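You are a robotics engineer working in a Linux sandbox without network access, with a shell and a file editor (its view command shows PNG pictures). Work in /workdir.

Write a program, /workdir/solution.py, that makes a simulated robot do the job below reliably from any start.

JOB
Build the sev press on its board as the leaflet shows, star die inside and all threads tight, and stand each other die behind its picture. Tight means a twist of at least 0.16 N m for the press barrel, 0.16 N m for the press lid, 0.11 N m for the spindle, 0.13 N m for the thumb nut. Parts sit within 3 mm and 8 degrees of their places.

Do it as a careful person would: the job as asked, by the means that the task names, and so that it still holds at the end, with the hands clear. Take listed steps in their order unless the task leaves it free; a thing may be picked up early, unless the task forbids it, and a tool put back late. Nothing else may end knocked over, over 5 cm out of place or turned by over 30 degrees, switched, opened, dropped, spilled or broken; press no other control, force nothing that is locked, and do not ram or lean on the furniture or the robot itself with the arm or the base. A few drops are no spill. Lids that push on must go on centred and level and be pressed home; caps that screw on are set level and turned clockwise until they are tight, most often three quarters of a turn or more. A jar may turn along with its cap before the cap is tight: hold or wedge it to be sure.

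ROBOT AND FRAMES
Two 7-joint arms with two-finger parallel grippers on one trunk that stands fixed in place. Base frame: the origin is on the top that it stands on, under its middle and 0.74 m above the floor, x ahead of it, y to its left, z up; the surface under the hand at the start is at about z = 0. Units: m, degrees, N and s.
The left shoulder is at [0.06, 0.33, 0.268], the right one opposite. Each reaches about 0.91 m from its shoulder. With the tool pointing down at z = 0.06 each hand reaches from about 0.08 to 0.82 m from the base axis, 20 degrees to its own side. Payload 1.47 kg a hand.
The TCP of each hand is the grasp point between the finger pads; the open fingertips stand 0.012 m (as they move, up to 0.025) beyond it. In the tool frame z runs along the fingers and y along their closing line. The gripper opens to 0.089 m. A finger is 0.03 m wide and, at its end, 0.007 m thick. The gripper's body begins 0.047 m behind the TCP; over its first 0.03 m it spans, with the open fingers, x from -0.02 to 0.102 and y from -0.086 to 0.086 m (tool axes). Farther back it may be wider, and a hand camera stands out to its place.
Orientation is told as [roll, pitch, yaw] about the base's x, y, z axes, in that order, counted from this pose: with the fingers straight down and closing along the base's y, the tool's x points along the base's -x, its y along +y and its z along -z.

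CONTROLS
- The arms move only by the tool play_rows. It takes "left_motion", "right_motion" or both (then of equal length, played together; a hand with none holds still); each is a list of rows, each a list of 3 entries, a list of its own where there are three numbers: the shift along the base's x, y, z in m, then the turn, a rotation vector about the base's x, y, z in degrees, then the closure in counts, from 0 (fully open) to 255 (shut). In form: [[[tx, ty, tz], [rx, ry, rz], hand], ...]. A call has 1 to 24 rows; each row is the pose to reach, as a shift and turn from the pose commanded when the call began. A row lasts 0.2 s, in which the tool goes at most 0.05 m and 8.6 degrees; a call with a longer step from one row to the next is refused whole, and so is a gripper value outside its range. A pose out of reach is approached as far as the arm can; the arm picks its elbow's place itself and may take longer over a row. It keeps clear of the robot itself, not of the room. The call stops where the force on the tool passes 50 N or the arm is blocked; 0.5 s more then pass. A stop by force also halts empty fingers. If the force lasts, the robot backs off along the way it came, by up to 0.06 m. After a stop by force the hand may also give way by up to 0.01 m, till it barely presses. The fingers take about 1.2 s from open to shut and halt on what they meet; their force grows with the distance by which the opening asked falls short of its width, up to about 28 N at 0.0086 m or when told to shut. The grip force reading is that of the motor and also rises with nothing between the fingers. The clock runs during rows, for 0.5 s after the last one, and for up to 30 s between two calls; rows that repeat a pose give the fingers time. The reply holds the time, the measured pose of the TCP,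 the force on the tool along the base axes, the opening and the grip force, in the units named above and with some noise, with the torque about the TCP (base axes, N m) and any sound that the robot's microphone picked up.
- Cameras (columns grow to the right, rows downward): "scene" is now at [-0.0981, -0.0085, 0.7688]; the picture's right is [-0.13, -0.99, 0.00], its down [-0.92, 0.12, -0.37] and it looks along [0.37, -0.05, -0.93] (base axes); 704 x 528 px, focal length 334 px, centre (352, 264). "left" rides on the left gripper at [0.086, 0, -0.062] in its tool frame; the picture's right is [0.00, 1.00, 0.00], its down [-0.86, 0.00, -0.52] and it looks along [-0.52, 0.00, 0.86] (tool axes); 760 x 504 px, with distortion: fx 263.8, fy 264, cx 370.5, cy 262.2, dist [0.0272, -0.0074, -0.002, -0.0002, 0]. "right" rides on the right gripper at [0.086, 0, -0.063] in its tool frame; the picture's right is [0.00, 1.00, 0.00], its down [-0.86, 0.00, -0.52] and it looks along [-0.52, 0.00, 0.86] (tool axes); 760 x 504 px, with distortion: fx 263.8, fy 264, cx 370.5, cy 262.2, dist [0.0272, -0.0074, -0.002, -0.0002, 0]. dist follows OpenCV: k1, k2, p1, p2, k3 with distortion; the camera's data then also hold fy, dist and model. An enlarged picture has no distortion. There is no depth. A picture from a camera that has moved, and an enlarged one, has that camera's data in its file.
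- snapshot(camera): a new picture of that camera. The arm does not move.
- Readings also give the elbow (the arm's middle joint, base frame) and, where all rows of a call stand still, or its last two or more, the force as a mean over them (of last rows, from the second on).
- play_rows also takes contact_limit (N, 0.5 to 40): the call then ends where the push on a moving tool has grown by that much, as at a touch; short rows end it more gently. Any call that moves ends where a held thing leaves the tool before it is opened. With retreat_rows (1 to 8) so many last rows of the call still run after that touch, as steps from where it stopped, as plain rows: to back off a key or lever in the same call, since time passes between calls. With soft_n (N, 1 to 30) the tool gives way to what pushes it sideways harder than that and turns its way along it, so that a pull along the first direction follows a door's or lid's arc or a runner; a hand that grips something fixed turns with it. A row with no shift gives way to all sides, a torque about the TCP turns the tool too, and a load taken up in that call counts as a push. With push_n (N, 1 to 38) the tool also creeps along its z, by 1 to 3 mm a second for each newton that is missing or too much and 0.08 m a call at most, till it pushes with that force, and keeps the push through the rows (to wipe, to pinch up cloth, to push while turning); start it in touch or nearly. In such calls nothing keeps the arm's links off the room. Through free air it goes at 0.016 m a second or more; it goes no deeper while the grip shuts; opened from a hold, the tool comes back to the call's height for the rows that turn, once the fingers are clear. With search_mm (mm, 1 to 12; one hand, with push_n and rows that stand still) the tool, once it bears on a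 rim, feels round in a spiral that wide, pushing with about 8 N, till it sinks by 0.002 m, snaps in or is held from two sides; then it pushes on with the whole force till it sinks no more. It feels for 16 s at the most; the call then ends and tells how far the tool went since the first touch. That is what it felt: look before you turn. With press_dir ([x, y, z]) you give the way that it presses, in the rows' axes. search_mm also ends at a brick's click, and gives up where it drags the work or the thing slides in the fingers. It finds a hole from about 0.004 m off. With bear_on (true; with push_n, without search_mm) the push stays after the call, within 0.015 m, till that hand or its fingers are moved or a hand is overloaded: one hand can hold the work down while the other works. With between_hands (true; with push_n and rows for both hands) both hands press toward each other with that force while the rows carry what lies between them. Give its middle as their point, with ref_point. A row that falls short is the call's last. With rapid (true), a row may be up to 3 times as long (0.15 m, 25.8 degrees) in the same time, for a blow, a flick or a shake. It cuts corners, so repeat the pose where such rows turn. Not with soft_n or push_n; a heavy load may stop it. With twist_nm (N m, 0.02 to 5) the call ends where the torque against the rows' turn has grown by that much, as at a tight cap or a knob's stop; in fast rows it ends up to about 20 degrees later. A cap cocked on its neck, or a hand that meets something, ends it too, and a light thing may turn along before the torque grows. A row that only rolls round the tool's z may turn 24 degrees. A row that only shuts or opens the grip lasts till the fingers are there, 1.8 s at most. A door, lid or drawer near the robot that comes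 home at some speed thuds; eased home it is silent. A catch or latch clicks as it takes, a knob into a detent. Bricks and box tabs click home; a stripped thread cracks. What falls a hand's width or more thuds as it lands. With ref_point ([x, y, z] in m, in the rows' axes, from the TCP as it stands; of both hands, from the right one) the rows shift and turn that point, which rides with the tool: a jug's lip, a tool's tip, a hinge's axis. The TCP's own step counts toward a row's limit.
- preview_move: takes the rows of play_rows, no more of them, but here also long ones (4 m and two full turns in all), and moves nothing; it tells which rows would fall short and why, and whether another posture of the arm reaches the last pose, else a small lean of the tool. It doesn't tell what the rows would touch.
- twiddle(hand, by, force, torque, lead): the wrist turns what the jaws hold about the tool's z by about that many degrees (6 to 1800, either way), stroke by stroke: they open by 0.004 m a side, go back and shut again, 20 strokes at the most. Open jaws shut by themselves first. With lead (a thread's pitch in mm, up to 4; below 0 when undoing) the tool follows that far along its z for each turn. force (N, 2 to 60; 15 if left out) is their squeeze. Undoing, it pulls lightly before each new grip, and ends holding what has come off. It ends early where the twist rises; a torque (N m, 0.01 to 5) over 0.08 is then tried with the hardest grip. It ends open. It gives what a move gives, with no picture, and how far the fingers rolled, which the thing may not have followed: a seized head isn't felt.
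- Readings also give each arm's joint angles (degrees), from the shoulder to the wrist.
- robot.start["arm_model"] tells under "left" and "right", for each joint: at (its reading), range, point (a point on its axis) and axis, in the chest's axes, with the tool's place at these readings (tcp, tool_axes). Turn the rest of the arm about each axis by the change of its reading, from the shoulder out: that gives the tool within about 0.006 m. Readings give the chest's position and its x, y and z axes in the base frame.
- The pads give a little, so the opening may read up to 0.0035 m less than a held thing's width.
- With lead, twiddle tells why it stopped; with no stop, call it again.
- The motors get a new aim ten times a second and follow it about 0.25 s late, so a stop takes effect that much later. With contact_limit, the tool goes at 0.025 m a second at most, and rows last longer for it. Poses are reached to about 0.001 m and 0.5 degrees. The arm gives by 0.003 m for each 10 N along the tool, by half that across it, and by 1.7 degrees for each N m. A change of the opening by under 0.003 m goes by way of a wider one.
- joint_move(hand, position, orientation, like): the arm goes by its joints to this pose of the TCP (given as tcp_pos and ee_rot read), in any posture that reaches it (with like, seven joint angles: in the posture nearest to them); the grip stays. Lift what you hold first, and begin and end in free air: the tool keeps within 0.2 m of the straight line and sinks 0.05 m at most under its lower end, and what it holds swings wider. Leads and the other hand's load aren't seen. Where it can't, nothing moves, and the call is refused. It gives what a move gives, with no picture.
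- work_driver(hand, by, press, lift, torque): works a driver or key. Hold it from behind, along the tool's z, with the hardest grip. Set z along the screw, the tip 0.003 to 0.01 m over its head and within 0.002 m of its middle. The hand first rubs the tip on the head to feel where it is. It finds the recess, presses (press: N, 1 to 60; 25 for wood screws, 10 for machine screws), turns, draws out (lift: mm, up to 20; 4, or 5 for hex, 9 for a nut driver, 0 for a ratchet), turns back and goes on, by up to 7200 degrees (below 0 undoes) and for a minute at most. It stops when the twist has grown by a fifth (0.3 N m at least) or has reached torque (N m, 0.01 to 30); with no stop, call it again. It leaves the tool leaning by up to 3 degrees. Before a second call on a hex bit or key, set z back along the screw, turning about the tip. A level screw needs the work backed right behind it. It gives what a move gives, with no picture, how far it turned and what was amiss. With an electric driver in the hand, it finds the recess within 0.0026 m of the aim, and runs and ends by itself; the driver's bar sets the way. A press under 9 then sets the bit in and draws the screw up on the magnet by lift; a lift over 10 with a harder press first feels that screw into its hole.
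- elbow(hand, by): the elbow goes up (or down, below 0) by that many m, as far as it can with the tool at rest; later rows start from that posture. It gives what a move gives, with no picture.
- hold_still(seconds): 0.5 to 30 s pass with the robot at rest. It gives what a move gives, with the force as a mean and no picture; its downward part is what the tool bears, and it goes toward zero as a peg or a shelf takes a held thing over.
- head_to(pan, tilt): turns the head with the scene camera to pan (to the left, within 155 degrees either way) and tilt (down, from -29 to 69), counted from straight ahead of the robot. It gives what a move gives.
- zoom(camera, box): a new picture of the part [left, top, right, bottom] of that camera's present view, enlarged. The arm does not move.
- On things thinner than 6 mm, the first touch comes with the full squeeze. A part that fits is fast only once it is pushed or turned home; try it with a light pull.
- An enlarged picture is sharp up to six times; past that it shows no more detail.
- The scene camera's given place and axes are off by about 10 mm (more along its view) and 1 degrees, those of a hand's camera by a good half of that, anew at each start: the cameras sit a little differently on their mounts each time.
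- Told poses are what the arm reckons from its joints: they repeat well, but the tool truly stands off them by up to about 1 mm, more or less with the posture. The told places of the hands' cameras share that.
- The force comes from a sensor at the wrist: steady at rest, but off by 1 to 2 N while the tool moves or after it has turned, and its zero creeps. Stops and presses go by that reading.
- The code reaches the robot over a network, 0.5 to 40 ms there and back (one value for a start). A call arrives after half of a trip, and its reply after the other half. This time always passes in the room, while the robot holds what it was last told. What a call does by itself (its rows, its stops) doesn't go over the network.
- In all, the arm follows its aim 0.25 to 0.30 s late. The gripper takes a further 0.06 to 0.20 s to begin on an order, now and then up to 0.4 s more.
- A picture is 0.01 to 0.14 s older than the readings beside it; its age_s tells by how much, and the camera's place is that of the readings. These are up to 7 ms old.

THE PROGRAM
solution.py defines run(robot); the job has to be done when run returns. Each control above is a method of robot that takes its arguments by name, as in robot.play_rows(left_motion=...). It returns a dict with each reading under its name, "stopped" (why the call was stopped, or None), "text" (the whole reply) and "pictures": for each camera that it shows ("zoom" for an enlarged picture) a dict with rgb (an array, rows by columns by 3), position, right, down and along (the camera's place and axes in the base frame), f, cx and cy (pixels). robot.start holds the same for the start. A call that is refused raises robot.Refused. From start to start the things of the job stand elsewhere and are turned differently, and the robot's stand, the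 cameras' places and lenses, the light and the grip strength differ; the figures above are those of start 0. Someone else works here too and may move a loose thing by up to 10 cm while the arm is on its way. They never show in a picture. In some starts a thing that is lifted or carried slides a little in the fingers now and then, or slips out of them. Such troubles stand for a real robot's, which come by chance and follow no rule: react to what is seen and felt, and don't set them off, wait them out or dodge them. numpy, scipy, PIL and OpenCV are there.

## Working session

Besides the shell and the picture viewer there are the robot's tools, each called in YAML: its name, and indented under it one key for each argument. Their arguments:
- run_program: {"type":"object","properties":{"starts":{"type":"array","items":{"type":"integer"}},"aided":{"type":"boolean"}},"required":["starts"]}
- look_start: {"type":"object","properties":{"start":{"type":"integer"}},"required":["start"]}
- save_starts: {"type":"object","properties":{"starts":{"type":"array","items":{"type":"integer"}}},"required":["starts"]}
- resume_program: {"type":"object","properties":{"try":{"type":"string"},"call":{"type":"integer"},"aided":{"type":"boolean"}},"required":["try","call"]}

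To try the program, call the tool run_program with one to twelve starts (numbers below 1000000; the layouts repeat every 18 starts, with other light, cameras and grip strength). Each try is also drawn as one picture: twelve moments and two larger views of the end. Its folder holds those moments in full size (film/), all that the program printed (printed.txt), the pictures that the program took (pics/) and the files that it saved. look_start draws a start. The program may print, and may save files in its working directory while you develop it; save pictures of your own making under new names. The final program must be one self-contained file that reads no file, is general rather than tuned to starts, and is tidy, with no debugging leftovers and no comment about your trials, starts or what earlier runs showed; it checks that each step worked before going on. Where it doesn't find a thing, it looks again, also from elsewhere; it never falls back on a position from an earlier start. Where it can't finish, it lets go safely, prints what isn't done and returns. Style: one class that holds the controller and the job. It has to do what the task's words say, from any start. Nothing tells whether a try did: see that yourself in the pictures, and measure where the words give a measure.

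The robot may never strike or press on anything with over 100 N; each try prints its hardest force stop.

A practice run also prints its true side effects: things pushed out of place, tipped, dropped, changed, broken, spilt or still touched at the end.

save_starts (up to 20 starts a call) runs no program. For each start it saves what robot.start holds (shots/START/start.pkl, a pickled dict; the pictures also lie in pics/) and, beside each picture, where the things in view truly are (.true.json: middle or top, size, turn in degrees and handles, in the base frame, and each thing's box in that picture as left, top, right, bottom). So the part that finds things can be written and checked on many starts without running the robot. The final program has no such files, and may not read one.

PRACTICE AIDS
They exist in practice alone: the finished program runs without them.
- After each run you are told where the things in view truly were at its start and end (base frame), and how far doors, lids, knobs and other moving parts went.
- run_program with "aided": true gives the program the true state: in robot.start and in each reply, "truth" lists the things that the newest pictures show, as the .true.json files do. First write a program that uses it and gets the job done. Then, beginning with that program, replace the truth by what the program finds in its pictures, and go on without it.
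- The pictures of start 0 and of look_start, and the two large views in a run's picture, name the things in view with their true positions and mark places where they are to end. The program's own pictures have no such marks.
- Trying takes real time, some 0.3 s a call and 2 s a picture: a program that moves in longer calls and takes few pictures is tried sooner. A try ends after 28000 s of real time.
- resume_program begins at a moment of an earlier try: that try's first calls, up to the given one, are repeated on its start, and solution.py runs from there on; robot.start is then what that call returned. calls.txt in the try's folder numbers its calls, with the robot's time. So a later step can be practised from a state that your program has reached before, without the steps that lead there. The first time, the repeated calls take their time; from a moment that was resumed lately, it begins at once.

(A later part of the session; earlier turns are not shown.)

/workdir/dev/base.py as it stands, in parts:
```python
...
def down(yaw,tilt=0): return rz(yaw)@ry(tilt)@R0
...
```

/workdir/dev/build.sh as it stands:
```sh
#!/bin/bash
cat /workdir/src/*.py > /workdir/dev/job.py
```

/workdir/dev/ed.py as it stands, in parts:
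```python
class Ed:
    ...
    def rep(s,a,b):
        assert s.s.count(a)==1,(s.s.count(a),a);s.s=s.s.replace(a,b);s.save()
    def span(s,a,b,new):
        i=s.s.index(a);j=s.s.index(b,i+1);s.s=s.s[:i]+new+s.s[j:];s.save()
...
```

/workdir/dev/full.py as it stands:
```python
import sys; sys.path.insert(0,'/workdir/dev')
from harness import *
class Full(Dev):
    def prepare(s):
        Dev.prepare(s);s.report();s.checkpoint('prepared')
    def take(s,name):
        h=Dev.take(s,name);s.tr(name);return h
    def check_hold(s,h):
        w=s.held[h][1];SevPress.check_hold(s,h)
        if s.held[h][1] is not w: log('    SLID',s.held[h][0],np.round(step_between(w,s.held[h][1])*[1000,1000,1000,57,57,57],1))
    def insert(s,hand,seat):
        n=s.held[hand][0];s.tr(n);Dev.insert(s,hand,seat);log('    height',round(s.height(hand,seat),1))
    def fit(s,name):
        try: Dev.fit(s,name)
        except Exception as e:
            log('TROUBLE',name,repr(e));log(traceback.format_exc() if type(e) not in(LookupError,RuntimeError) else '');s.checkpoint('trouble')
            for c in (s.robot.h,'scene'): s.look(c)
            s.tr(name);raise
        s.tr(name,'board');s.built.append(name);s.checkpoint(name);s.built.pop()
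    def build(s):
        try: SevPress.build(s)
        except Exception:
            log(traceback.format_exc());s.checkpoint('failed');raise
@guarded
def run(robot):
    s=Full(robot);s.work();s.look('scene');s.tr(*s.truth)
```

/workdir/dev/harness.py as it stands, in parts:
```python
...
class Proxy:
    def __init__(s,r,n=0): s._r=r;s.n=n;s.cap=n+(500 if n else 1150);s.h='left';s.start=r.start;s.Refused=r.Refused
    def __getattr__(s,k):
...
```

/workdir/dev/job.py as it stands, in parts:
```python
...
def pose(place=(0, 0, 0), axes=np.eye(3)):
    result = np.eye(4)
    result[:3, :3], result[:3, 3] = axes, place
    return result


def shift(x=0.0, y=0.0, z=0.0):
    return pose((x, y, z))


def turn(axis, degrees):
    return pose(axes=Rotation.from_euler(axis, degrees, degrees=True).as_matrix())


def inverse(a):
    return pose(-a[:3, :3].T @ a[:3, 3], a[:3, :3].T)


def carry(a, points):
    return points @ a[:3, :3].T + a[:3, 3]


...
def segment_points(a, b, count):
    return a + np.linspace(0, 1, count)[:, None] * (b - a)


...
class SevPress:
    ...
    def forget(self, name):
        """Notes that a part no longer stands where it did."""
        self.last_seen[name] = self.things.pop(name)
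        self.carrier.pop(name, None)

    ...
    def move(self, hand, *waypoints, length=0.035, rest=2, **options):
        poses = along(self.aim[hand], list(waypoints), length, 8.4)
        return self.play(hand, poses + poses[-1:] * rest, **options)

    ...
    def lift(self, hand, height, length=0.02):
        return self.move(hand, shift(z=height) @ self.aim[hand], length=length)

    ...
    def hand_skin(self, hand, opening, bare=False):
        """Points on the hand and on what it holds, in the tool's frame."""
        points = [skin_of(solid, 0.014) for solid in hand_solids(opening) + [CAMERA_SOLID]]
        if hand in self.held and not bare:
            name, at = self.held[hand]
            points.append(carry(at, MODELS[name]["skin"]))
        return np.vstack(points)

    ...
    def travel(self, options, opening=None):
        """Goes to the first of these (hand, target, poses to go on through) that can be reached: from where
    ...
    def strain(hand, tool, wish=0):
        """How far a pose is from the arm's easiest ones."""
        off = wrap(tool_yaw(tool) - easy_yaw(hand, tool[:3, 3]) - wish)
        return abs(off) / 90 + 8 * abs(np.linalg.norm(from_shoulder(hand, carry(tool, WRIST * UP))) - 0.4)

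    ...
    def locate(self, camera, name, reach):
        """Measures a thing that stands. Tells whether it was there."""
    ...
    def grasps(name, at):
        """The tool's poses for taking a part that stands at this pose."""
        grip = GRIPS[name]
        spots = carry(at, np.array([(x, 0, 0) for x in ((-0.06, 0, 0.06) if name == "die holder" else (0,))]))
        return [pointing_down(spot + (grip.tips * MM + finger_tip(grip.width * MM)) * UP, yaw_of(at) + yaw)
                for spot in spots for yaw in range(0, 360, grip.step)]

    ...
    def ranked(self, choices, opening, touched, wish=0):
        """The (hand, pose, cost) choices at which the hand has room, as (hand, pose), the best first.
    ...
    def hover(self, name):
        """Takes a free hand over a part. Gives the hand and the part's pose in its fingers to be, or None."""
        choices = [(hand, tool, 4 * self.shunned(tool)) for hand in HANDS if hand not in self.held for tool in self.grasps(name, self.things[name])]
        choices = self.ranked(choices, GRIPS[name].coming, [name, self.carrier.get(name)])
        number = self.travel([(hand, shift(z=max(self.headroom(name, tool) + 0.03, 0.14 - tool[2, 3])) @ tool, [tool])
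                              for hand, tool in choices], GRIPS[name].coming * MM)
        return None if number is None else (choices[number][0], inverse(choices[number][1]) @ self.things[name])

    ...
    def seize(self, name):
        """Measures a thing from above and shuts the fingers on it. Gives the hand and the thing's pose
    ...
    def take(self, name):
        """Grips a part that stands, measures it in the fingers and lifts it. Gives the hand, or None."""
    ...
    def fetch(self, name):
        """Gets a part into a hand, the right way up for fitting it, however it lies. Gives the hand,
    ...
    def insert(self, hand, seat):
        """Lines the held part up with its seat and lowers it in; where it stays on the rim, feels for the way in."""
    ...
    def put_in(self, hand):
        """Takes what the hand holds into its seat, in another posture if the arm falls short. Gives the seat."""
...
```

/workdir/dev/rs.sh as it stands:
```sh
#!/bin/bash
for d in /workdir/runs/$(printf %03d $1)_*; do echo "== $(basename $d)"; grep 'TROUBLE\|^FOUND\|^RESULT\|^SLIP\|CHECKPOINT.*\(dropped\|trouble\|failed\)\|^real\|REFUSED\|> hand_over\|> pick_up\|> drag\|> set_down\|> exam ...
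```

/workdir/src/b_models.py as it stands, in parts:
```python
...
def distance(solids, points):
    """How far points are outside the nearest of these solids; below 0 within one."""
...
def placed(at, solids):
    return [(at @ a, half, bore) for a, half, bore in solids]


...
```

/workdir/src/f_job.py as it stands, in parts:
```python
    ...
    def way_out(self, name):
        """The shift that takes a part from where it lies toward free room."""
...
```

```bash
cd /workdir; grep -A9 '> drag' runs/034_start54/out.txt | cut -c1-330 | head -44; grep -n "CHECKPOINT" runs/034_start54/out.txt | head -20
```

```text
  > drag star die
  #585 t901.4 play_ l2  p[191.6, -31.4, 140.9] r[-0.1, 0.0, -150.0] F[-0.02, -0.78, 2.28] Tz-0.02 w0.0/17.2 q[-10, -38, 75, 139, 43, 61, 67]
  #587 t906.1 play_ l21  p[175.9, -52.0, 94.6] r[-0.1, -0.1, 100.2] F[0.12, -0.59, 1.28] Tz0.0 w0.0/16.6 q[-6, -3, 80, 142, 4, 39, -10]
  #588 t909.3 play_ l14 {'contact_limit': 3} p[175.6, -52.4, 63.4] r[-0.2, -0.1, 100.2] F[0.1, 0.4, 1.5] Tz0.0 w0.0/16.6 q[4, 12, 68, 142, -20, 35, 8] stopped in row 13 (left hand): the force on the tool changed by as much as was asked; the commanded pose now lies on the row's line, as far along as the tool got
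  #589 t912.2 play_ l12 {'push_n': 4, 'soft_n': 12, 'press_dir': [0, 0, -1]} p[182.1, -44.3, 62.4] r[-0.1, 0.0, 100.1] F[-0.6, -1.03, 4.03] Tz0.0 w0.0/16.9 q[1, 10, 70, 144, -18, 34, 5]
  #590 t914.0 play_ l6  p[182.3, -41.1, 92.9] r[-0.1, -0.1, 100.2] F[0.18, 0.13, 0.14] Tz0.0 w0.0/16.8 q[-5, -8, 78, 144, 12, 39, -17]
  > hunt star die
   > examine star die [ 0.1916 -0.0315  0.0204] 0.05044
  #591 t916.0 play_ l2  p[182.3, -41.1, 92.8] r[-0.1, -0.1, 100.2] F[0.32, 0.01, 0.03] Tz0.0 w79.3/0.1 q[-5, -8, 78, 144, 12, 39, -17]
  #593 t918.3 play_ l9  p[190.9, -29.8, 139.6] r[-0.1, 0.0, 119.9] F[-0.04, -0.09, 0.39] Tz-0.01 w79.3/0.1 q[4, -22, 65, 142, 25, 51, -10]
--
  > drag star die
  #602 t944.4 play_ l2  p[191.2, -29.4, 139.0] r[0.1, -0.1, -150.0] F[0.08, -0.38, 0.69] Tz0.0 w0.0/22.9 q[-10, -39, 75, 140, 44, 61, 66]
  #604 t949.1 play_ l21  p[171.9, -46.3, 91.9] r[-0.2, 0.1, 100.0] F[0.3, -0.35, -0.22] Tz0.01 w0.0/22.5 q[-6, -7, 80, 144, 11, 38, -15]
  #605 t951.9 play_ l13 {'contact_limit': 3} p[172.0, -46.3, 63.5] r[-0.3, 0.1, 100.0] F[0.7, -0.2, 1.2] Tz-0.01 w0.0/22.7 q[-33, -10, 108, 144, 17, 34, -19] stopped in row 12 (left hand): the force on the tool changed by as much as was asked; the commanded pose now lies on the row's line, as far along as the tool got
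  #606 t954.8 play_ l12 {'push_n': 4, 'soft_n': 12, 'press_dir': [0, 0, -1]} p[179.7, -39.9, 63.0] r[-0.2, 0.2, 99.9] F[-0.6, -0.65, 4.31] Tz-0.01 w0.0/22.9 q[-33, -9, 106, 145, 16, 33, -20]
  #607 t956.6 play_ l6  p[180.5, -38.5, 92.2] r[-0.2, 0.1, 100.0] F[-0.04, 0.1, 0.11] Tz0.0 w0.0/22.7 q[-2, -8, 75, 144, 13, 38, -18]
  > hunt star die
   > examine star die [ 0.1916 -0.0315  0.0204] 0.05044
  #608 t958.5 play_ l2  p[180.5, -38.5, 92.1] r[0.1, -0.1, 99.9] F[-0.1, 0.02, -0.21] Tz0.01 w79.3/0.1 q[-3, -8, 75, 144, 13, 39, -18]
  #610 t961.2 play_ l9  p[191.9, -28.8, 139.1] r[0.0, 0.0, 120.0] F[-0.08, -0.26, 0.45] Tz-0.01 w79.3/0.0 q[3, -22, 65, 142, 26, 51, -10]
--
  > drag star die
  #619 t985.8 play_ l2  p[191.9, -29.9, 139.2] r[-0.2, -0.2, -150.1] F[0.0, -0.21, 0.92] Tz0.0 w0.0/21.3 q[-10, -38, 75, 139, 44, 61, 66]
  #621 t990.5 play_ l21  p[173.3, -46.7, 93.4] r[0.1, -0.2, 100.2] F[0.21, -0.26, -0.41] Tz-0.01 w0.0/20.9 q[-6, -6, 79, 143, 10, 39, -14]
  #622 t993.6 play_ l14 {'contact_limit': 3} p[173.6, -47.2, 63.4] r[0.1, -0.2, 100.2] F[-0.1, -0.3, 1.3] Tz0.0 w0.0/22.1 q[1, 11, 70, 144, -18, 34, 7] stopped in row 13 (left hand): the force on the tool changed by as much as was asked; the commanded pose now lies on the row's line, as far along as the tool got
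  #623 t996.5 play_ l12 {'push_n': 4, 'soft_n': 12, 'press_dir': [0, 0, -1]} p[181.2, -39.5, 62.7] r[0.1, -0.2, 100.2] F[-0.54, -0.64, 3.33] Tz0.01 w0.0/21.5 q[-2, 9, 72, 145, -16, 34, 4]
  #624 t998.3 play_ l6  p[181.1, -39.9, 93.2] r[0.1, -0.1, 100.0] F[-0.16, 0.02, 0.31] Tz0.01 w0.0/21.2 q[-4, -8, 76, 144, 13, 39, -18]
  > hunt star die
   > examine star die [ 0.1916 -0.0315  0.0204] 0.05044
  #625 t1000.4 play_ l2  p[181.2, -39.7, 93.0] r[0.1, -0.1, 100.0] F[0.07, -0.2, 0.25] Tz0.01 w79.3/0.1 q[-4, -8, 76, 144, 13, 39, -18]
  #627 t1002.8 play_ l9  p[192.1, -30.5, 140.2] r[-0.1, 0.0, 119.9] F[-0.06, -0.25, 0.51] Tz0.02 w79.3/0.1 q[3, -22, 66, 141, 26, 51, -10]
--
  > drag star die
  #636 t1029.3 play_ l2  p[191.8, -30.9, 140.2] r[-0.1, -0.1, -150.1] F[0.0, -0.44, 0.9] Tz0.0 w0.0/16.4 q[-10, -39, 75, 139, 44, 61, 66]
  #638 t1034.1 play_ l21  p[173.7, -48.0, 93.3] r[-0.1, -0.2, 100.1] F[0.26, -0.51, -0.09] Tz0.01 w0.0/16.8 q[-8, -6, 81, 143, 10, 39, -14]
  #639 t1037.1 play_ l14 {'contact_limit': 3} p[174.3, -47.9, 63.5] r[-0.1, -0.2, 100.1] F[0.4, 0.1, 1.0] Tz0.0 w0.0/22.6 q[-34, -11, 109, 143, 19, 34, -21] stopped in row 13 (left hand): the force on the tool changed by as much as was asked; the commanded pose now lies on the row's line, as far along as the tool got
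  #640 t1040.1 play_ l12 {'push_n': 4, 'soft_n': 12, 'press_dir': [0, 0, -1]} p[181.9, -40.5, 62.3] r[0.0, 0.0, 100.1] F[-0.87, -0.51, 4.43] Tz-0.01 w0.0/16.7 q[-34, -10, 107, 145, 18, 34, -21]
  #641 t1041.8 play_ l6  p[181.9, -40.1, 93.0] r[-0.1, -0.2, 100.1] F[-0.07, 0.38, -0.34] Tz0.0 w0.0/16.5 q[-6, -9, 78, 144, 13, 39, -18]
  > hunt star die
   > examine star die [ 0.1916 -0.0315  0.0204] 0.05044
  #642 t1044.0 play_ l2  p[181.9, -40.2, 92.9] r[-0.1, -0.2, 100.1] F[-0.17, 0.16, -0.19] Tz0.01 w79.5/0.1 q[-6, -9, 78, 144, 13, 39, -18]
  #644 t1046.3 play_ l9  p[191.1, -30.4, 139.7] r[-0.1, -0.2, 119.9] F[-0.15, -0.1, -0.15] Tz0.0 w79.5/0.1 q[3, -22, 66, 141, 26, 51, -10]
--
18:CHECKPOINT 468 trouble real 376
36:CHECKPOINT 486 found real 401
49:CHECKPOINT 496 trouble real 417
66:CHECKPOINT 513 found real 438
76:CHECKPOINT 519 trouble real 451
91:CHECKPOINT 533 found real 469
102:CHECKPOINT 540 trouble real 483
118:CHECKPOINT 555 found real 503
132:CHECKPOINT 566 trouble real 521
150:CHECKPOINT 584 found real 546
167:CHECKPOINT 601 found real 584
184:CHECKPOINT 618 found real 635
201:CHECKPOINT 635 found real 672
219:CHECKPOINT 653 found real 709
232:CHECKPOINT 663 trouble real 726
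249:CHECKPOINT 680 found real 751
266:CHECKPOINT 697 found real 790
283:CHECKPOINT 714 found real 829
300:CHECKPOINT 731 found real 867
318:CHECKPOINT 749 found real 907
```

```bash
cd /workdir; cat dev/fv.py; python3 dev/fv.py 34 54 "star die" 486 2>&1 | tail -3
```

```text
"""fv.py RUN START name call [call..]: the three views before each checkpoint, with the found pose"""
import sys;sys.path.insert(0,'/workdir/dev')
from exset import *
run=(int(sys.argv[1]),int(sys.argv[2]));name=sys.argv[3];d=rundir(run);ims=[];r=MODELS[name]['radius']+0.012
for n in map(int,sys.argv[4:]):
    ids=[k for k in sorted(int(os.path.basename(p)[:-4]) for p in glob.glob(d+'/v/*.pkl')) if k<=n][-3:]
    at=pickle.load(open(d+'/cp_%d.pkl'%n,'rb'))['things'].get(name) if os.path.exists(d+'/cp_%d.pkl'%n) else None
    for k in ids:
        v=loadview(run,k);im=crop(v,np.array(v['truth'][name]['centre']),r,[(name,at)] if at is not None else []);cv2.putText(im,str(k),(3,15),0,0.5,(255,255,0),1);ims.append(im)
sheet(ims,cols=3,w=450)
```

View /workdir/pics/o.png

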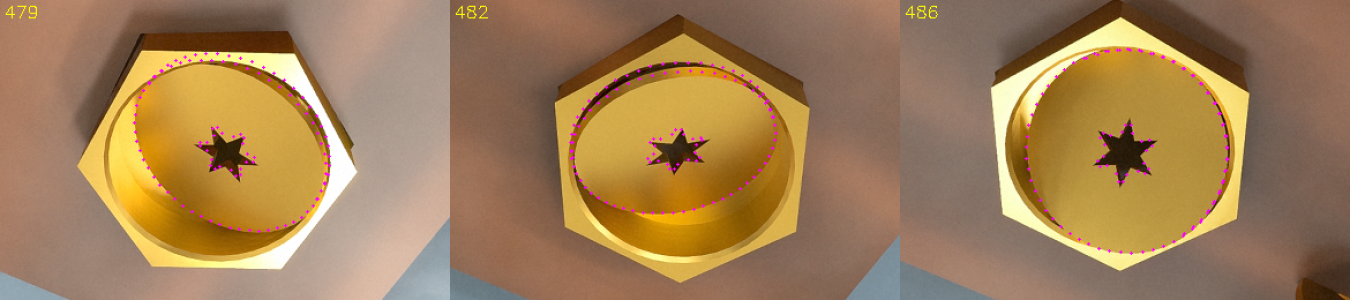

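```bash
cd /workdir/dev; cat ed.py; python3 - <<'E'
from ed import Ed
e=Ed('f')
e.span('''        """Draws a part that the fingers can't close on a little way''','''        skin, options = self.hand_skin(None, 0), []''','''        """Draws a part that the fingers can't close on a little way, with their shut tips pressed on it."""
        shape, at = MODELS[name], self.things[name]
        middle, top = carry(at, shape["middle"]), carry(at, shape["skin"])[:, 2].max()
        column = segment_points(np.r_[middle[:2], top], middle, 20)
        way, touch = self.way_out(name), column[np.argmax(np.r_[distance(placed(at, shape["solids"]), column[:-1]) < 0.001, True])]
''')
E
grep -n "def drag" -A26 ../src/f_job.py
```

```text
class Ed:
    def __init__(s,f): s.p='/workdir/src/'+{'a':'a_geometry','b':'b_models','c':'c_vision','d':'d_arm','e':'e_controller','f':'f_job'}[f]+'.py';s.s=open(s.p).read()
    def rep(s,a,b):
        assert s.s.count(a)==1,(s.s.count(a),a);s.s=s.s.replace(a,b);s.save()
    def span(s,a,b,new):
        i=s.s.index(a);j=s.s.index(b,i+1);s.s=s.s[:i]+new+s.s[j:];s.save()
    def save(s):
        open(s.p,'w').write(s.s)
        import os;os.system('/workdir/dev/build.sh')
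317:    def drag(self, name):
318-        """Draws a part that the fingers can't close on a little way, with their shut tips pressed on it."""
319-        shape, at = MODELS[name], self.things[name]
320-        middle, top = carry(at, shape["middle"]), carry(at, shape["skin"])[:, 2].max()
321-        column = segment_points(np.r_[middle[:2], top], middle, 20)
322-        way, touch = self.way_out(name), column[np.argmax(np.r_[distance(placed(at, shape["solids"]), column[:-1]) < 0.001, True])]
323-        skin, options = self.hand_skin(None, 0), []
324-        for (cost, touch), hand, yaw, lean in itertools.product(enumerate(touches), HANDS, range(0, 360, 20), (0, -25, 25, 45)):
325-            tool = pointing_down(touch, yaw) @ turn("y", lean) @ shift(x=0.012 * np.sign(lean), z=-finger_tip(0))
326-            room = self.clearance(skin, [pose(share * way + 0.003 * UP) @ tool for share in (0, 0.5, 1)], self.obstacles(hand, [name]) + [TABLE])
327-            if room > 0.0015:
328-                options.append((5 * cost + self.strain(hand, tool) + 200 * max(0, 0.01 - room) + abs(lean) / 10, hand,
329-                                shift(z=top - touch[2] + 0.03) @ tool, [tool, pose(way) @ tool]))
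330-        chosen = self.travel_cheaply(options, 0.001)
331-        if chosen is None:
332-            raise RuntimeError(f"can't get at the {name}")
333-        _, hand, above, (tool, _) = chosen
334-        self.forget(name)
335-        self.move(hand, shift(z=-0.003) @ tool, length=0.003, contact_limit=3)
336-        self.move(hand, pose(way) @ self.aim[hand], length=0.001 + np.linalg.norm(way) / 40, rest=3, push_n=4, soft_n=12, press_dir=[0, 0, -1])
337-        self.move(hand, pose(way) @ above, length=0.01)
338-
339-    def set_down(self, hand):
340-        """Puts what the hand holds on a free spot of the table, as upright as it can."""
341-        name, within = self.held[hand]
342-        width, options = self.opening(hand) / MM, []
343-        spots = square_grid(0.56, 0.04)
```

```bash
cd /workdir/dev; python3 - <<'E'
from ed import Ed
e=Ed('f')
e.rep('''        for (cost, touch), hand, yaw, lean in itertools.product(enumerate(touches), HANDS, range(0, 360, 20), (0, -25, 25, 45)):''','''        for hand, yaw, lean in itertools.product(HANDS, range(0, 360, 20), (0, -25, 25, 45)):''')
e.rep('options.append((5 * cost + self.strain(hand, tool)','options.append((self.strain(hand, tool)')
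e.rep('''    def set_down(self, hand):
''','''    def level_star(self):
        """Frees the star die where it is wedged in its ring: takes the ring over the die's post, which lifts
        the die from beneath, moves the ring's wall away from the die's high edge and puts the ring back."""
        lean = self.things["star die"][:3, 2] * [1, 1, 0]
        self.forget("star die")
        hand = self.take("die ring")
        if hand is None:
            raise RuntimeError("can't get at the die ring")
        low_side = 0.004 * self.aim[hand][:3, :3].T @ lean / max(np.linalg.norm(lean), 1e-6)
        on_post = [shift(y=-0.04, z=0.0135) @ turn("z", yaw) @ inverse(self.held[hand][1]) for yaw in range(0, 360, 30)]
        choices = self.ranked([(hand, self.things["parts holder"] @ tool, 0) for tool in on_post], GRIPS["die ring"].width, ["parts holder"])
        number = self.travel([(hand, shift(z=0.06) @ tool, [tool]) for _, tool in choices])
        if number is not None:
            tool = inverse(self.things["parts holder"]) @ choices[number][1]
            if self.locate(hand, "parts holder", 0.008):
                tool = self.things["parts holder"] @ tool
                self.move(hand, shift(z=0.02) @ tool @ pose(low_side), tool @ pose(low_side), tool @ pose(-low_side), length=0.002, contact_limit=4)
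                self.lift(hand, 0.04, length=0.003)
        self.install(hand)

    def set_down(self, hand):
''')
e.rep('''            stands = name in self.carrier or''','''            if name == "star die" and (np.abs(carry(inverse(self.things["die ring"]), self.things[name][:3, 3])) < [0.015, 0.015, 0.02]).all():
                self.level_star()
                continue
            stands = name in self.carrier or''')
e.span('''    def fit(self, name):''','''        seat = self.put_in(hand)''','''    def install(self, hand):
        """Puts what the hand holds in its place and checks it there. A barrel that won't take its thread is upside down."""
        name = self.held[hand][0]
''')
e.rep('''    def let_go(self):''','''    def fit(self, name):
        """Fits a part, and before it its mate if that has been taken out again."""
        mate = SEATS[name].mate
        if mate in SEATS and mate not in self.carrier:
            self.fit(mate)
        hand = self.fetch(name)
        if hand:
            self.install(hand)

    def let_go(self):''')
E
cd ..; python3 -c "import sys;sys.path.insert(0,'dev');import job"
```

```text
(no output)
```

resume_program:
  try: "033_start54"
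  call: 456
  aided: true

```text
start 54: the program ran to its end; ended at 1029 s after 250 calls; force stops 0; side effects: none; picture: runs/035_start54/film.png
truly, at the start (base frame, m): press board middle [0.193, -0.095, 0.012], turned -89.0 degrees; die ring middle [0.334, 0.004, 0.01], turned -114.0 degrees; fine die middle [0.301, -0.31, 0.029], turned -90.0 degrees; coarse die middle [0.181, -0.31, 0.029], turned -90.0 degrees; ribbon die middle [0.361, -0.311, 0.029], turned -90.0 degrees; three hole die middle [0.241, -0.31, 0.029], turned -90.0 degrees; star die middle [0.261, -0.462, 0.026], turned -81.0 degrees; piston middle [0.417, 0.103, 0.037], turned 88.0 degrees; cross handle middle [0.134, 0.084, 0.008], turned 19.0 degrees; press barrel middle [0.285, 0.353, 0.048], turned 51.0 degrees; press lid middle [0.037, 0.183, 0.014], turned 149.0 degrees; spindle middle [0.34, -0.449, 0.062], turned -81.0 degrees; thumb nut middle [0.258, 0.127, 0.01], turned -106.0 degrees; sev press leaflet middle [0.524, -0.153, 0.133], turned -93.0 degrees; die holder middle [0.271, -0.31, 0.009], turned -90.0 degrees; parts holder middle [0.301, -0.455, 0.02], turned -81.0 degrees
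truly, at the end (base frame, m): press board middle [0.193, -0.096, 0.012], turned -89.0 degrees; die ring middle [0.192, -0.031, 0.026], turned -29.0 degrees; fine die middle [0.234, -0.12, 0.036], turned -89.0 degrees; coarse die middle [0.235, -0.187, 0.036], turned -88.0 degrees; ribbon die middle [0.177, -0.121, 0.035], turned 91.0 degrees; three hole die middle [0.178, -0.188, 0.035], turned -89.0 degrees; star die middle [0.19, -0.034, 0.029], turned 87.0 degrees; piston middle [0.417, 0.103, 0.037], turned 88.0 degrees; cross handle middle [0.134, 0.084, 0.008], turned 19.0 degrees; press barrel middle [0.285, 0.353, 0.048], turned 51.0 degrees; press lid middle [0.037, 0.183, 0.014], turned 149.0 degrees; spindle middle [0.34, -0.449, 0.062], turned -81.0 degrees; thumb nut middle [0.258, 0.127, 0.01], turned -106.0 degrees; die holder middle [0.301, -0.307, 0.009], turned -90.0 degrees; parts holder middle [0.301, -0.455, 0.02], turned -81.0 degrees; sev press leaflet middle [0.524, -0.153, 0.133], turned -93.0 degrees
```

```bash
cd /workdir; cut -c1-250 runs/035_start54/out.txt | head -70; dev/rs.sh 35 | cut -c1-1200
```

```text
> let_go
  #457 t652.4 play_ l2  p[191.7, -30.9, 140.7] r[-0.1, -0.1, -150.1] F[-0.03, -0.72, 1.41] Tz0.01 w88.5/0.1 q[-10, -38, 75, 139, 43, 60, 67]
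  #458 t653.9 play_ l5  p[192.2, -30.5, 201.2] r[-0.1, -0.1, -150.1] F[-0.22, -0.64, 1.4] Tz0.0 w88.5/0.1 q[-6, -41, 65, 134, 39, 71, 68]
> fit star die
 > fetch star die
  > level_star
   > take die ring
    > seize die ring
     > hover die ring
  #459 t655.4 play_ l2  p[192.2, -30.5, 201.1] r[-0.1, -0.1, -150.1] F[0.09, -0.73, 1.28] Tz0.01 w73.5/0.0 q[-6, -41, 65, 134, 39, 71, 68]
  #461 t660.3 play_ l22  p[191.7, -30.6, 140.0] r[0.1, 0.0, 91.7] F[0.51, -0.22, -0.04] Tz0.01 w73.5/0.1 q[15, -16, 55, 142, 17, 48, -32]
     < hover [left (0.0 0.0 29.8 y120.0 t-0.1,-0.0)]
     = measure v462 die ring (191.6 -31.5 15.9 y151.5 t0.0,0.1) -> [(190.9 -30.9 15.5 y151.1 t0.0,0.1) 0.6946]
  #463 t662.4 play_ l7  p[190.7, -30.1, 61.3] r[-0.1, 0.0, 91.2] F[0.21, -0.5, -0.16] Tz0.01 w73.5/0.0 q[8, 4, 61, 147, -6, 32, -14]
     = measure v464 die ring (190.9 -30.9 15.5 y151.1 t0.0,0.1) -> [(191.2 -30.6 15.3 y151.1 t0.0,0.1) 0.6887]
  #465 t664.1 play_ l5  p[191.2, -29.7, 55.3] r[-0.1, 0.0, 91.2] F[0.17, -0.08, 0.23] Tz0.0 w73.5/0.1 q[9, 6, 60, 147, -10, 31, -12]
     > close_in left die ring (0.0 0.0 29.8 y120.0 t-0.1,-0.0) 59
  #466 t665.6 play_ l5 {'contact_limit': 6} p[191.3, -29.7, 45.6] r[-0.2, 0.0, 91.2] F[0.04, -0.19, 0.14] Tz0.01 w73.5/0.0 q[11, 9, 57, 147, -15, 30, -8]
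  #467 t667.5 play_ l2  p[191.2, -30.5, 45.5] r[0.2, -0.1, 91.2] F[-0.05, -0.19, 0.28] Tz0.02 w58.7/27.5 q[11, 9, 57, 146, -15, 30, -8]
    < seize [left (0.0 0.0 29.8 y120.0 t-0.1,-0.0)]
    = measure v468 die ring (191.2 -30.6 15.3 y151.1 t0.0,0.1) -> [(191.1 -30.6 15.2 y151.3 t0.1,0.0) 0.6735]
    > lift_off left die ring (-0.8 0.2 30.1 y119.9 t-0.0,0.1)
  #469 t669.7 play_ l8  p[190.9, -29.8, 75.1] r[0.2, 0.0, 91.2] F[0.17, 0.05, -1.64] Tz0.0 w58.7/27.9 q[7, -1, 63, 146, 2, 34, -20]
     = measure v470 die ring (190.7 -30.2 44.8 y151.3 t0.1,0.1) -> [(190.7 -30.1 44.7 y151.3 t0.1,0.0) 0.7584]
    TRUTH die ring (190.8 -29.8 44.8 y151.3 t0.1,0.0) {'centre': [0.191, -0.03, 0.055], 'yaw': -29.0, 'tilt': 0, 'foot_top_z': [0.045, 0.065]}
   < take left
    TRUTH die ring (190.8 -29.8 44.8 y151.3 t0.1,0.0) {'centre': [0.191, -0.03, 0.055], 'yaw': -29.0, 'tilt': 0, 'foot_top_z': [0.045, 0.065]}
   > install left
    > bring left
  #472 t678.3 play_ l4  p[191.7, -30.9, 78.9] r[0.3, 0.0, 91.2] F[0.08, 0.02, -1.32] Tz0.0 w58.7/27.3 q[7, -2, 63, 146, 3, 35, -21]
     = measure v473 board (193.3 -96.5 -0.0 y-88.5 t0.0,0.1) -> [(192.9 -95.2 -0.6 y-88.5 t0.0,0.1) 0.8971]
    < bring (-65.0 -0.0 16.0 y-120.0 t-0.0,0.0)
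    TRUTH die ring (191.5 -31.0 48.6 y151.3 t0.2,0.0) {'centre': [0.192, -0.031, 0.059], 'yaw': -29.0, 'tilt': 0, 'foot_top_z': [0.049, 0.069]}
    > insert left (-65.0 -0.0 16.0 y-120.0 t-0.0,0.0)
     = measure v474 die ring (191.7 -31.0 48.5 y151.3 t0.1,0.0) -> [(191.7 -31.0 48.5 y151.3 t0.1,0.0) 0.7315]
  #475 t680.5 play_ l6 {'contact_limit': 5} p[191.7, -31.1, 65.6] r[-0.3, 0.0, 91.6] F[0.3, -0.13, -1.41] Tz-0.01 w58.7/27.8 q[7, 3, 62, 146, -5, 32, -14]
     = measure v476 die ring (192.0 -31.2 35.0 y151.7 t-0.4,0.1) -> [(191.9 -31.1 34.9 y151.7 t-0.4,0.0) 0.745]
     = measure v477 board (192.9 -95.2 -0.6 y-88.5 t0.0,0.1) -> [(193.1 -95.1 -1.1 y-88.5 t0.0,0.1) 0.9068]
  #478 t682.4 play_ l5 {'contact_limit': 5} p[190.9, -29.5, 56.6] r[0.3, 0.4, 91.2] F[-0.36, -0.02, -1.25] Tz0.0 w58.7/27.4 q[8, 5, 61, 147, -8, 31, -13]
  #479 t684.4 play_ l10 {'contact_limit': 4} p[192.2, -29.8, 45.5] r[0.2, -0.2, 91.7] F[0.0, -0.3, -1.6] Tz0.0 w58.7/27.4 q[8, 10, 60, 146, -17, 30, -6] stopped in row 8 (left hand): the force on the tool changed by as much as was asked; the commande
     > is_in left (-65.0 -0.0 16.0 y-120.0 t-0.0,0.0)
     < is_in True
    height 0.2
  #480 t685.8 play_ l2  p[192.3, -29.9, 45.4] r[0.2, -0.2, 91.7] F[0.02, -0.18, -0.34] Tz0.0 w67.5/0.1 q[8, 10, 60, 146, -17, 30, -6]
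  #481 t687.7 play_ l7  p[192.5, -29.8, 91.0] r[0.2, -0.1, 91.7] F[0.03, 0.08, 0.03] Tz0.0 w67.5/0.0 q[4, -6, 66, 145, 10, 38, -26]
    = measure v482 board (193.1 -95.1 -1.1 y-88.5 t0.0,0.1) -> [(192.7 -95.4 -0.5 y-88.5 t0.0,0.0) 0.9701]
    > sits left die ring
     = measure v483 die ring (191.0 -30.4 15.5 y151.5 t0.0,0.0) -> [(191.7 -30.1 15.4 y151.8 t0.1,-0.0) 0.6981]
    < sits True
  > hunt star die
   > examine star die [ 0.191  -0.0304  0.02  ] 0.05044
  #484 t689.4 play_ l2  p[192.5, -29.8, 90.9] r[0.2, -0.1, 91.7] F[-0.04, -0.08, -0.02] Tz-0.01 w79.5/0.1 q[4, -6, 66, 145, 10, 38, -26]
  #486 t691.7 play_ l9  p[190.5, -30.0, 140.6] r[0.1, 0.0, 120.0] F[0.01, -0.39, 0.54] Tz0.01 w79.5/0.1 q[5, -21, 64, 142, 25, 51, -9]
  #489 t695.4 play_ l15  p[190.4, -29.8, 140.5] r[0.0, 0.2, 30.2] F[0.56, 0.7, -2.08] Tz0.0 w79.5/0.0 q[21, -14, 48, 142, 14, 48, -91]
  #492 t700.9 play_ l24  p[191.0, -29.2, 140.6] r[-0.1, 0.0, -150.0] F[-0.1, -0.4, 1.0] Tz0.0 w79.5/0.0 q[-9, -38, 75, 140, 43, 61, 67]
  #493 t702.0 play_ l3  p[190.9, -29.2, 140.6] r[-0.1, 0.0, -150.1] F[-0.25, -0.52, 0.86] Tz0.01 w79.5/0.0 q[-9, -38, 74, 140, 43, 61, 66]
   < examine [0.6503 (189.3 -33.9 27.6 y84.6 t10.7,15.9) [ 0.1912 -0.0308  0.0178]]
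FOUND star die err [-1.7 -0.9 -1.4] tilt 19 true 25 z29 
CHECKPOINT 494 found real 62
  > level_star
   > take die ring
    > seize die ring
     > hover die ring
  #495 t711.4 play_ l2  p[190.9, -29.2, 140.6] r[-0.1, 0.0, -150.1] F[-0.1, -0.47, 0.89] Tz0.01 w73.5/0.2 q[-9, -38, 74, 140, 43, 61, 66]
  #497 t715.9 play_ l20  p[190.4, -29.5, 140.7] r[0.1, 0.0, 91.5] F[-0.1, 0.05, 0.0] Tz0.0 w73.5/0.1 q[10, -18, 59, 142, 20, 50, -34]
     < hover [left (0.0 0.0 29.8 y120.0 t-0.0,-0.0)]
     = measure v498 die ring (191.0 -30.4 15.5 y151.5 t0.0,0.0) -> [(191.4 -30.5 15.7 y151.8 t0.0,0.0) 0.6946]
  #499 t718.0 play_ l7  p[191.1, -29.9, 62.0] r[0.1, 0.0, 91.5] F[-0.03, -0.31, -0.1] Tz0.0 w73.5/0.0 q[0, 5, 69, 146, -9, 32, -12]
     = measure v500 die ring (191.4 -30.5 15.7 y151.8 t0.0,0.0) -> [(191.8 -29.7 15.4 y151.7 t0.0,0.0) 0.64]
  #501 t719.7 play_ l5  p[191.3, -28.8, 55.2] r[0.1, -0.1, 92.0] F[0.04, 0.0, -0.12] Tz0.0 w73.5/0.1 q[2, 7, 66, 147, -12, 31, -9]
== 035_start54
ex;FOUND [-1.7 -0.9 -1.4] tilt 19 true 25 z29 ;ex;FOUND [-0.5 -0.9 -0.9] tilt 22 true 25 z29 ;ex;FOUND [-1. -0.9 -0.6] tilt 21 true 25 z29 ;ex;FOUND [ 0.1 -1. 1.3] tilt 18 true 25 z29 ;ex;FOUND [-0.5 -1. -1.1] tilt 21 true 25 z29 ;ex;FOUND [-0.7 0.3 -1.3] tilt 22 true 25 z29 ;TROUBLE star die RuntimeError("can't stand the star die up");701;PRINT stopped can't stand the star die up;real 399;
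```

```bash
cd /workdir/dev; python3 - <<'E'
from ed import Ed
e=Ed('f')
e.rep('def hover(self, name):','def hover(self, name, hands):')
e.rep('''        """Takes a free hand over a part. Gives''','''        """Takes one of these hands over a part. Gives''')
e.rep('for hand in HANDS if hand not in self.held for tool in self.grasps(name, self.things[name])]','for hand in hands for tool in self.grasps(name, self.things[name])]')
e.rep('def seize(self, name):','def seize(self, name, hands=HANDS):')
e.rep('''            hovering = self.hover(name)
            if hovering is None:
                return None''','''            hovering = self.hover(name, hands)
            if hovering is None:
                return None''')
e.rep('hovering = self.hover(name)\n','hovering = self.hover(name, [OTHER[giver]])\n')
e.rep('def take(self, name):','def take(self, name, hands=HANDS):')
e.rep('seized = self.seize(name)\n','seized = self.seize(name, hands)\n')
e.rep('''        hand = self.take("die ring")
''','''        hand = self.take("die ring", ["left" if self.things["parts holder"][1, 3] + self.things["die ring"][1, 3] > 0 else "right"])
''')
e.rep('''        if number is not None:
            tool = inverse(self.things["parts holder"]) @ choices[number][1]
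            if self.locate(hand, "parts holder", 0.008):
                tool = self.things["parts holder"] @ tool
                self.move(hand, shift(z=0.02) @ tool @ pose(low_side), tool @ pose(low_side), tool @ pose(-low_side), length=0.002, contact_limit=4)
                self.lift(hand, 0.04, length=0.003)
''','''        before = self.things["parts holder"]
        if number is not None and self.locate(hand, "parts holder", 0.008):
            tool = self.things["parts holder"] @ inverse(before) @ choices[number][1]
            self.move(hand, shift(z=0.02) @ tool @ pose(low_side), tool @ pose(low_side), tool @ pose(-low_side), length=0.003, contact_limit=4)
            self.lift(hand, 0.04, length=0.003)
''')
E
```

```text
(no output)
```

resume_program:
  try: "033_start54"
  call: 456
  aided: true

```text
start 54: the program ran to its end; ended at 654 s after 4 calls; force stops 0; side effects: none; picture: runs/036_start54/film.png
truly, at the start (base frame, m): press board middle [0.193, -0.095, 0.012], turned -89.0 degrees; die ring middle [0.334, 0.004, 0.01], turned -114.0 degrees; fine die middle [0.301, -0.31, 0.029], turned -90.0 degrees; coarse die middle [0.181, -0.31, 0.029], turned -90.0 degrees; ribbon die middle [0.361, -0.311, 0.029], turned -90.0 degrees; three hole die middle [0.241, -0.31, 0.029], turned -90.0 degrees; star die middle [0.261, -0.462, 0.026], turned -81.0 degrees; piston middle [0.417, 0.103, 0.037], turned 88.0 degrees; cross handle middle [0.134, 0.084, 0.008], turned 19.0 degrees; press barrel middle [0.285, 0.353, 0.048], turned 51.0 degrees; press lid middle [0.037, 0.183, 0.014], turned 149.0 degrees; spindle middle [0.34, -0.449, 0.062], turned -81.0 degrees; thumb nut middle [0.258, 0.127, 0.01], turned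 -106.0 degrees; sev press leaflet middle [0.524, -0.153, 0.133], turned -93.0 degrees; die holder middle [0.271, -0.31, 0.009], turned -90.0 degrees; parts holder middle [0.301, -0.455, 0.02], turned -81.0 degrees
truly, at the end (base frame, m): press board middle [0.193, -0.095, 0.012], turned -89.0 degrees; die ring middle [0.192, -0.031, 0.026], turned -29.0 degrees; fine die middle [0.234, -0.12, 0.035], turned -89.0 degrees; coarse die middle [0.235, -0.187, 0.035], turned -88.0 degrees; ribbon die middle [0.177, -0.12, 0.035], turned 91.0 degrees; three hole die middle [0.178, -0.187, 0.035], turned -89.0 degrees; star die middle [0.19, -0.033, 0.029], turned 89.0 degrees; piston middle [0.417, 0.103, 0.037], turned 88.0 degrees; cross handle middle [0.134, 0.084, 0.008], turned 19.0 degrees; press barrel middle [0.285, 0.353, 0.048], turned 51.0 degrees; press lid middle [0.037, 0.183, 0.014], turned 149.0 degrees; spindle middle [0.34, -0.449, 0.062], turned -81.0 degrees; thumb nut middle [0.258, 0.127, 0.01], turned -106.0 degrees; parts holder middle [0.301, -0.455, 0.02], turned -81.0 degrees; die holder middle [0.301, -0.307, 0.009], turned -90.0 degrees; sev press leaflet middle [0.524, -0.153, 0.133], turned -93.0 degrees
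rkdir/dev/job.py", line 2011, in fit
    hand = self.fetch(name)
  File "/workdir/dev/harness.py", line 74, in g
    try: r=f(s,*a,**k)
           ~^^^^^^^^^^
  File "/workdir/dev/job.py", line 1798, in fetch
    self.level_star()
    ~~~~~~~~~~~~~~~^^
  File "/workdir/dev/harness.py", line 74, in g
    try: r=f(s,*a,**k)
           ~^^^^^^^^^^
  File "/workdir/dev/job.py", line 1729, in level_star
    hand = self.take("die ring", ["left" if self.things["parts holder"][1, 3] + self.things["die ring"][1, 3] > 0 else "right"])
TypeError: Full.take() takes 2 positional arguments but 3 were given
```

```bash
cd /workdir; cut -c1-200 runs/036_start54/out.txt | sed -n 20,44p; dev/rs.sh 36 | cut -c1-1200
```

```text
  File "/workdir/dev/job.py", line 1798, in fetch
    self.level_star()
    ~~~~~~~~~~~~~~~^^
  File "/workdir/dev/harness.py", line 74, in g
    try: r=f(s,*a,**k)
           ~^^^^^^^^^^
  File "/workdir/dev/job.py", line 1729, in level_star
    hand = self.take("die ring", ["left" if self.things["parts holder"][1, 3] + self.things["die ring"][1, 3] > 0 else "right"])
TypeError: Full.take() takes 2 positional arguments but 3 were given

CHECKPOINT 458 trouble real 1
    TRUTH star die None {'centre': [0.19, -0.033, 0.029], 'yaw': 89.0, 'tilt': 25, 'foot_top_z': [0.013, 0.045]}
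Traceback (most recent call last):
  File "/workdir/dev/harness.py", line 90, in g
    try: f(robot)
         ~^^^^^^^
  File "/workdir/dev/res.py", line 14, in run
    s.persist(s.fit,name);s.built.append(name)
    ~~~~~~~~~^^^^^^^^^^^^
  File "/workdir/dev/job.py", line 2038, in persist
    return step(*arguments)
  File "/workdir/dev/full.py", line 14, in fit
    try: Dev.fit(s,name)
         ~~~~~~~^^^^^^^^
  File "/workdir/dev/harness.py", line 74, in g
== 036_start54
TROUBLE star die TypeError('Full.take() takes 2 positional arguments but 3 were given');TypeError: Full.take() takes 2 positional arguments but 3 were given;458;TypeError: Full.take() takes 2 positional arguments but 3 were given;real 3;
```

```bash
cd /workdir; sed -i 's/def take(s,name):/def take(s,name,*a):/; s/h=Dev.take(s,name)/h=Dev.take(s,name,*a)/' dev/full.py; grep -n "def take" -A1 dev/full.py
```

```text
6:    def take(s,name,*a):
7-        h=Dev.take(s,name,*a);s.tr(name);return h
```

resume_program:
  try: "033_start54"
  call: 456
  aided: true

```text
start 54: the program ran to its end; ended at 1860 s after 500 calls; force stops 0; side effects: none; picture: runs/037_start54/film.png
truly, at the start (base frame, m): press board middle [0.193, -0.095, 0.012], turned -89.0 degrees; die ring middle [0.334, 0.004, 0.01], turned -114.0 degrees; fine die middle [0.301, -0.31, 0.029], turned -90.0 degrees; coarse die middle [0.181, -0.31, 0.029], turned -90.0 degrees; ribbon die middle [0.361, -0.311, 0.029], turned -90.0 degrees; three hole die middle [0.241, -0.31, 0.029], turned -90.0 degrees; star die middle [0.261, -0.462, 0.026], turned -81.0 degrees; piston middle [0.417, 0.103, 0.037], turned 88.0 degrees; cross handle middle [0.134, 0.084, 0.008], turned 19.0 degrees; press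 barrel middle [0.285, 0.353, 0.048], turned 51.0 degrees; press lid middle [0.037, 0.183, 0.014], turned 149.0 degrees; spindle middle [0.34, -0.449, 0.062], turned -81.0 degrees; thumb nut middle [0.258, 0.127, 0.01], turned -106.0 degrees; sev press leaflet middle [0.524, -0.153, 0.133], turned -93.0 degrees; die holder middle [0.271, -0.31, 0.009], turned -90.0 degrees; parts holder middle [0.301, -0.455, 0.02], turned -81.0 degrees
truly, at the end (base frame, m): press board middle [0.193, -0.095, 0.012], turned -89.0 degrees; die ring middle [0.192, -0.031, 0.026], turned -29.0 degrees; fine die middle [0.234, -0.12, 0.035], turned -89.0 degrees; coarse die middle [0.235, -0.187, 0.035], turned -88.0 degrees; ribbon die middle [0.177, -0.12, 0.035], turned 91.0 degrees; three hole die middle [0.178, -0.187, 0.035], turned -89.0 degrees; star die middle [0.19, -0.033, 0.029], turned 89.0 degrees; piston middle [0.417, 0.103, 0.037], turned 88.0 degrees; cross handle middle [0.134, 0.084, 0.008], turned 19.0 degrees; press barrel middle [0.285, 0.353, 0.048], turned 51.0 degrees; press lid middle [0.037, 0.183, 0.014], turned 149.0 degrees; spindle middle [0.34, -0.449, 0.062], turned -81.0 degrees; thumb nut middle [0.258, 0.127, 0.01], turned -106.0 degrees; die holder middle [0.301, -0.307, 0.009], turned -90.0 degrees; parts holder middle [0.301, -0.455, 0.02], turned -81.0 degrees; sev press leaflet middle [0.524, -0.153, 0.133], turned -93.0 degrees
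ev/harness.py", line 52, in look
    v=SevPress.look(s,*a,**k);s.nv+=1;v['id']=s.robot.n
  File "/workdir/dev/job.py", line 1143, in look
    picture = self.call("zoom", camera=camera, box=[round(v) for v in frame])["pictures"]["zoom"]
              ~~~~~~~~~^^^^^^^^^^^^^^^^^^^^^^^^^^^^^^^^^^^^^^^^^^^^^^^^^^^^^^
  File "/workdir/dev/job.py", line 852, in call
    reply = getattr(self.robot, control)(**arguments)
  File "/workdir/dev/harness.py", line 23, in f
    if s.n>s.cap: raise SystemError('too many calls')
                  ^^^^^^^^^^^^^^^^^^^^^^^^^^^^^^^^^^^
SystemError: too many calls
```

```bash
cd /workdir; cut -c1-200 runs/037_start54/out.txt | sed -n 24,44p; dev/rs.sh 37 | cut -c1-1200
```

```text
> let_go
  #471 t667.7 play_ r2  p[191.5, -29.6, 140.2] r[-0.1, 0.0, -88.3] F[-0.5, 1.29, 1.08] Tz-0.03 w85.3/0.1 q[23, -28, 43, 152, 24, 51, -44]
  #472 t669.2 play_ r5  p[191.6, -29.6, 200.4] r[-0.1, 0.0, -88.3] F[-0.55, 1.02, 1.24] Tz-0.02 w85.3/0.1 q[23, -34, 39, 146, 23, 64, -45]
> fit star die
 > fit die ring
  > fetch die ring
   > hunt die ring
    > examine die ring [ 0.1916 -0.0317  0.0265] 0.05615
  #474 t670.6 play_ r4  p[192.0, -29.5, 350.7] r[0.0, 0.2, -88.3] F[-0.4, 1.6, 1.4] Tz-0.02 w85.3/0.1 q[22, -36, 31, 123, 18, 89, -44]
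  #475 t673.0 joint r  p[340.1, -459.0, 350.4] r[0.0, -0.1, 155.1] F[-0.5, 1.5, 1.7] Tz-0.03 w85.3/0.1 q[-24, -33, -1, 127, 0, 86, 1]
  #476 t674.3 play_ l2  p[339.9, 460.2, 349.7] r[0.0, 0.1, -155.0] F[0.08, -0.7, 1.36] Tz0.01 w79.5/0.1 q[-24, -33, -1, 127, 0, 86, 0]
  #478 t679.0 play_ l21  p[191.4, -31.6, 153.6] r[-0.2, -0.2, 119.9] F[0.26, -0.59, 0.7] Tz0.0 w79.5/0.1 q[5, -23, 63, 140, 25, 54, -10]
  #481 t682.7 play_ l15  p[191.9, -30.9, 152.8] r[-0.1, -0.2, 29.9] F[0.44, 0.74, -1.48] Tz0.0 w79.5/0.1 q[22, -15, 47, 141, 14, 50, -91]
  #484 t688.2 play_ l24  p[191.9, -31.1, 152.7] r[-0.3, -0.2, -149.7] F[-0.2, -0.7, 1.4] Tz0.0 w79.5/0.1 q[-9, -39, 73, 138, 43, 63, 67]
  #485 t689.3 play_ l3  p[191.7, -31.2, 152.7] r[-0.4, -0.2, -149.9] F[-0.2, -0.55, 1.37] Tz-0.01 w79.5/0.0 q[-9, -39, 73, 138, 43, 63, 67]
    < examine [0.4558 (190.8 -31.0 15.4 y-28.8 t0.3,-0.1) [ 0.19   -0.0307  0.0286]]
FOUND die ring err [-0.4 -0.7  0.5] tilt 0 true 0 z26 board
CHECKPOINT 486 found real 56
    TRUTH die ring (191.6 -31.7 16.5 y-28.5 t0.0,0.1) {'centre': [0.192, -0.031, 0.026], 'yaw': -29.0, 'tilt': 0, 'foot_top_z': [0.016, 0.036]}
    TRUTH board (193.4 -96.7 0.6 y-88.5 t0.0,0.1) {'centre': [0.193, -0.095, 0.012], 'yaw': -89.0, 'tilt': 0, 'foot_top_z': [0.0, 0.024]}
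CHECKPOINT 486 die ring real 56
== 037_start54
TROUBLE star die ("the die ring isn't where it was");468;ex;FOUND [-0.4 -0.7 0.5] tilt 0 true 0 z26 board;ex;FOUND [-0.6 -1.1 -0.2] tilt 22 true 25 z29 ;TROUBLE star die ("the die ring isn't where it was");507;3 ex;FOUND [-0.3 -0.6 0.4] tilt 0 true 0 z26 board;ex;FOUND [-0.7 -1.4 -0.7] tilt 22 true 25 z29 ;TROUBLE star die ("the die ring isn't where it was");573;3 ex;FOUND [-0.4 -0.5 0.4] tilt 0 true 0 z26 board;ex;FOUND [-0.5 -1.4 -1. ] tilt 22 true 25 z29 ;TROUBLE star die ("the die ring isn't where it was");639;3 ex;FOUND [-0.3 -0.9 0.3] tilt 0 true 0 z26 board;ex;FOUND [-0.6 -1. -0.1] tilt 21 true 25 z29 ;TROUBLE star die ("the die ring isn't where it was");708;3 ex;FOUND [-0.3 -0.6 0.3] tilt 0 true 0 z26 board;ex;FOUND [-0.7 -1.3 -0.7] tilt 20 true 25 z29 ;TROUBLE star die ("the die ring isn't where it was");774;3 ex;FOUND [-0.5 -0.5 0.3] tilt 0 true 0 z26 board;ex;FOUND [-0.8 -1.4 -0.8] tilt 20 true 25 z29 ;TROUBLE star die ("the die ring isn't where it was");840;3 ex;FOUND [-0.3 -0.6 0.3] tilt 0 true 0 z26 board;ex;FOUND [-0.7 -1.3 -1.2] tilt 21 true 25 z29 ;TROUBLE star die ("the die ring isn't where it was");906;3 ex;FOUND [-0.4 -0.7 0.3] tilt 0 true 0 z26 board;ex;TROUBLE
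```

```bash
cd /workdir; grep "measure" runs/037_start54/out.txt | head -4 | cut -c1-200; cd dev; python3 - <<'E'
from ed import Ed
e=Ed('f')
e.rep('''        self.forget("star die")
        hand = self.take("die ring", [''','''        hand = self.take("die ring", [''')
e.rep('''            self.lift(hand, 0.04, length=0.003)
        self.install(hand)
''','''            self.lift(hand, 0.04, length=0.003)
        self.install(hand)
        self.forget("star die")
''')
E
sed -i 's/s.cap=n+(500 if n else 1150)/s.cap=n+(300 if n else 1150)/' harness.py
```

```text
     = measure v466 die ring (191.6 -31.5 15.9 y151.5 t0.0,0.1) -> [(191.5 -32.0 16.4 y151.2 t0.0,0.1) 0.5298]
      = measure v467 board (193.3 -96.5 -0.0 y-88.5 t0.0,0.1) -> [(193.4 -96.7 0.6 y-88.5 t0.0,0.1) 0.9757]
     = measure v505 die ring (191.6 -31.7 16.5 y-28.5 t0.0,0.1) -> [(191.6 -31.9 16.3 y-28.8 t0.0,0.1) 0.5119]
      = measure v506 board (193.4 -96.7 0.6 y-88.5 t0.0,0.1) -> [(193.4 -96.6 0.5 y-88.5 t0.0,0.1) 0.9676]
```

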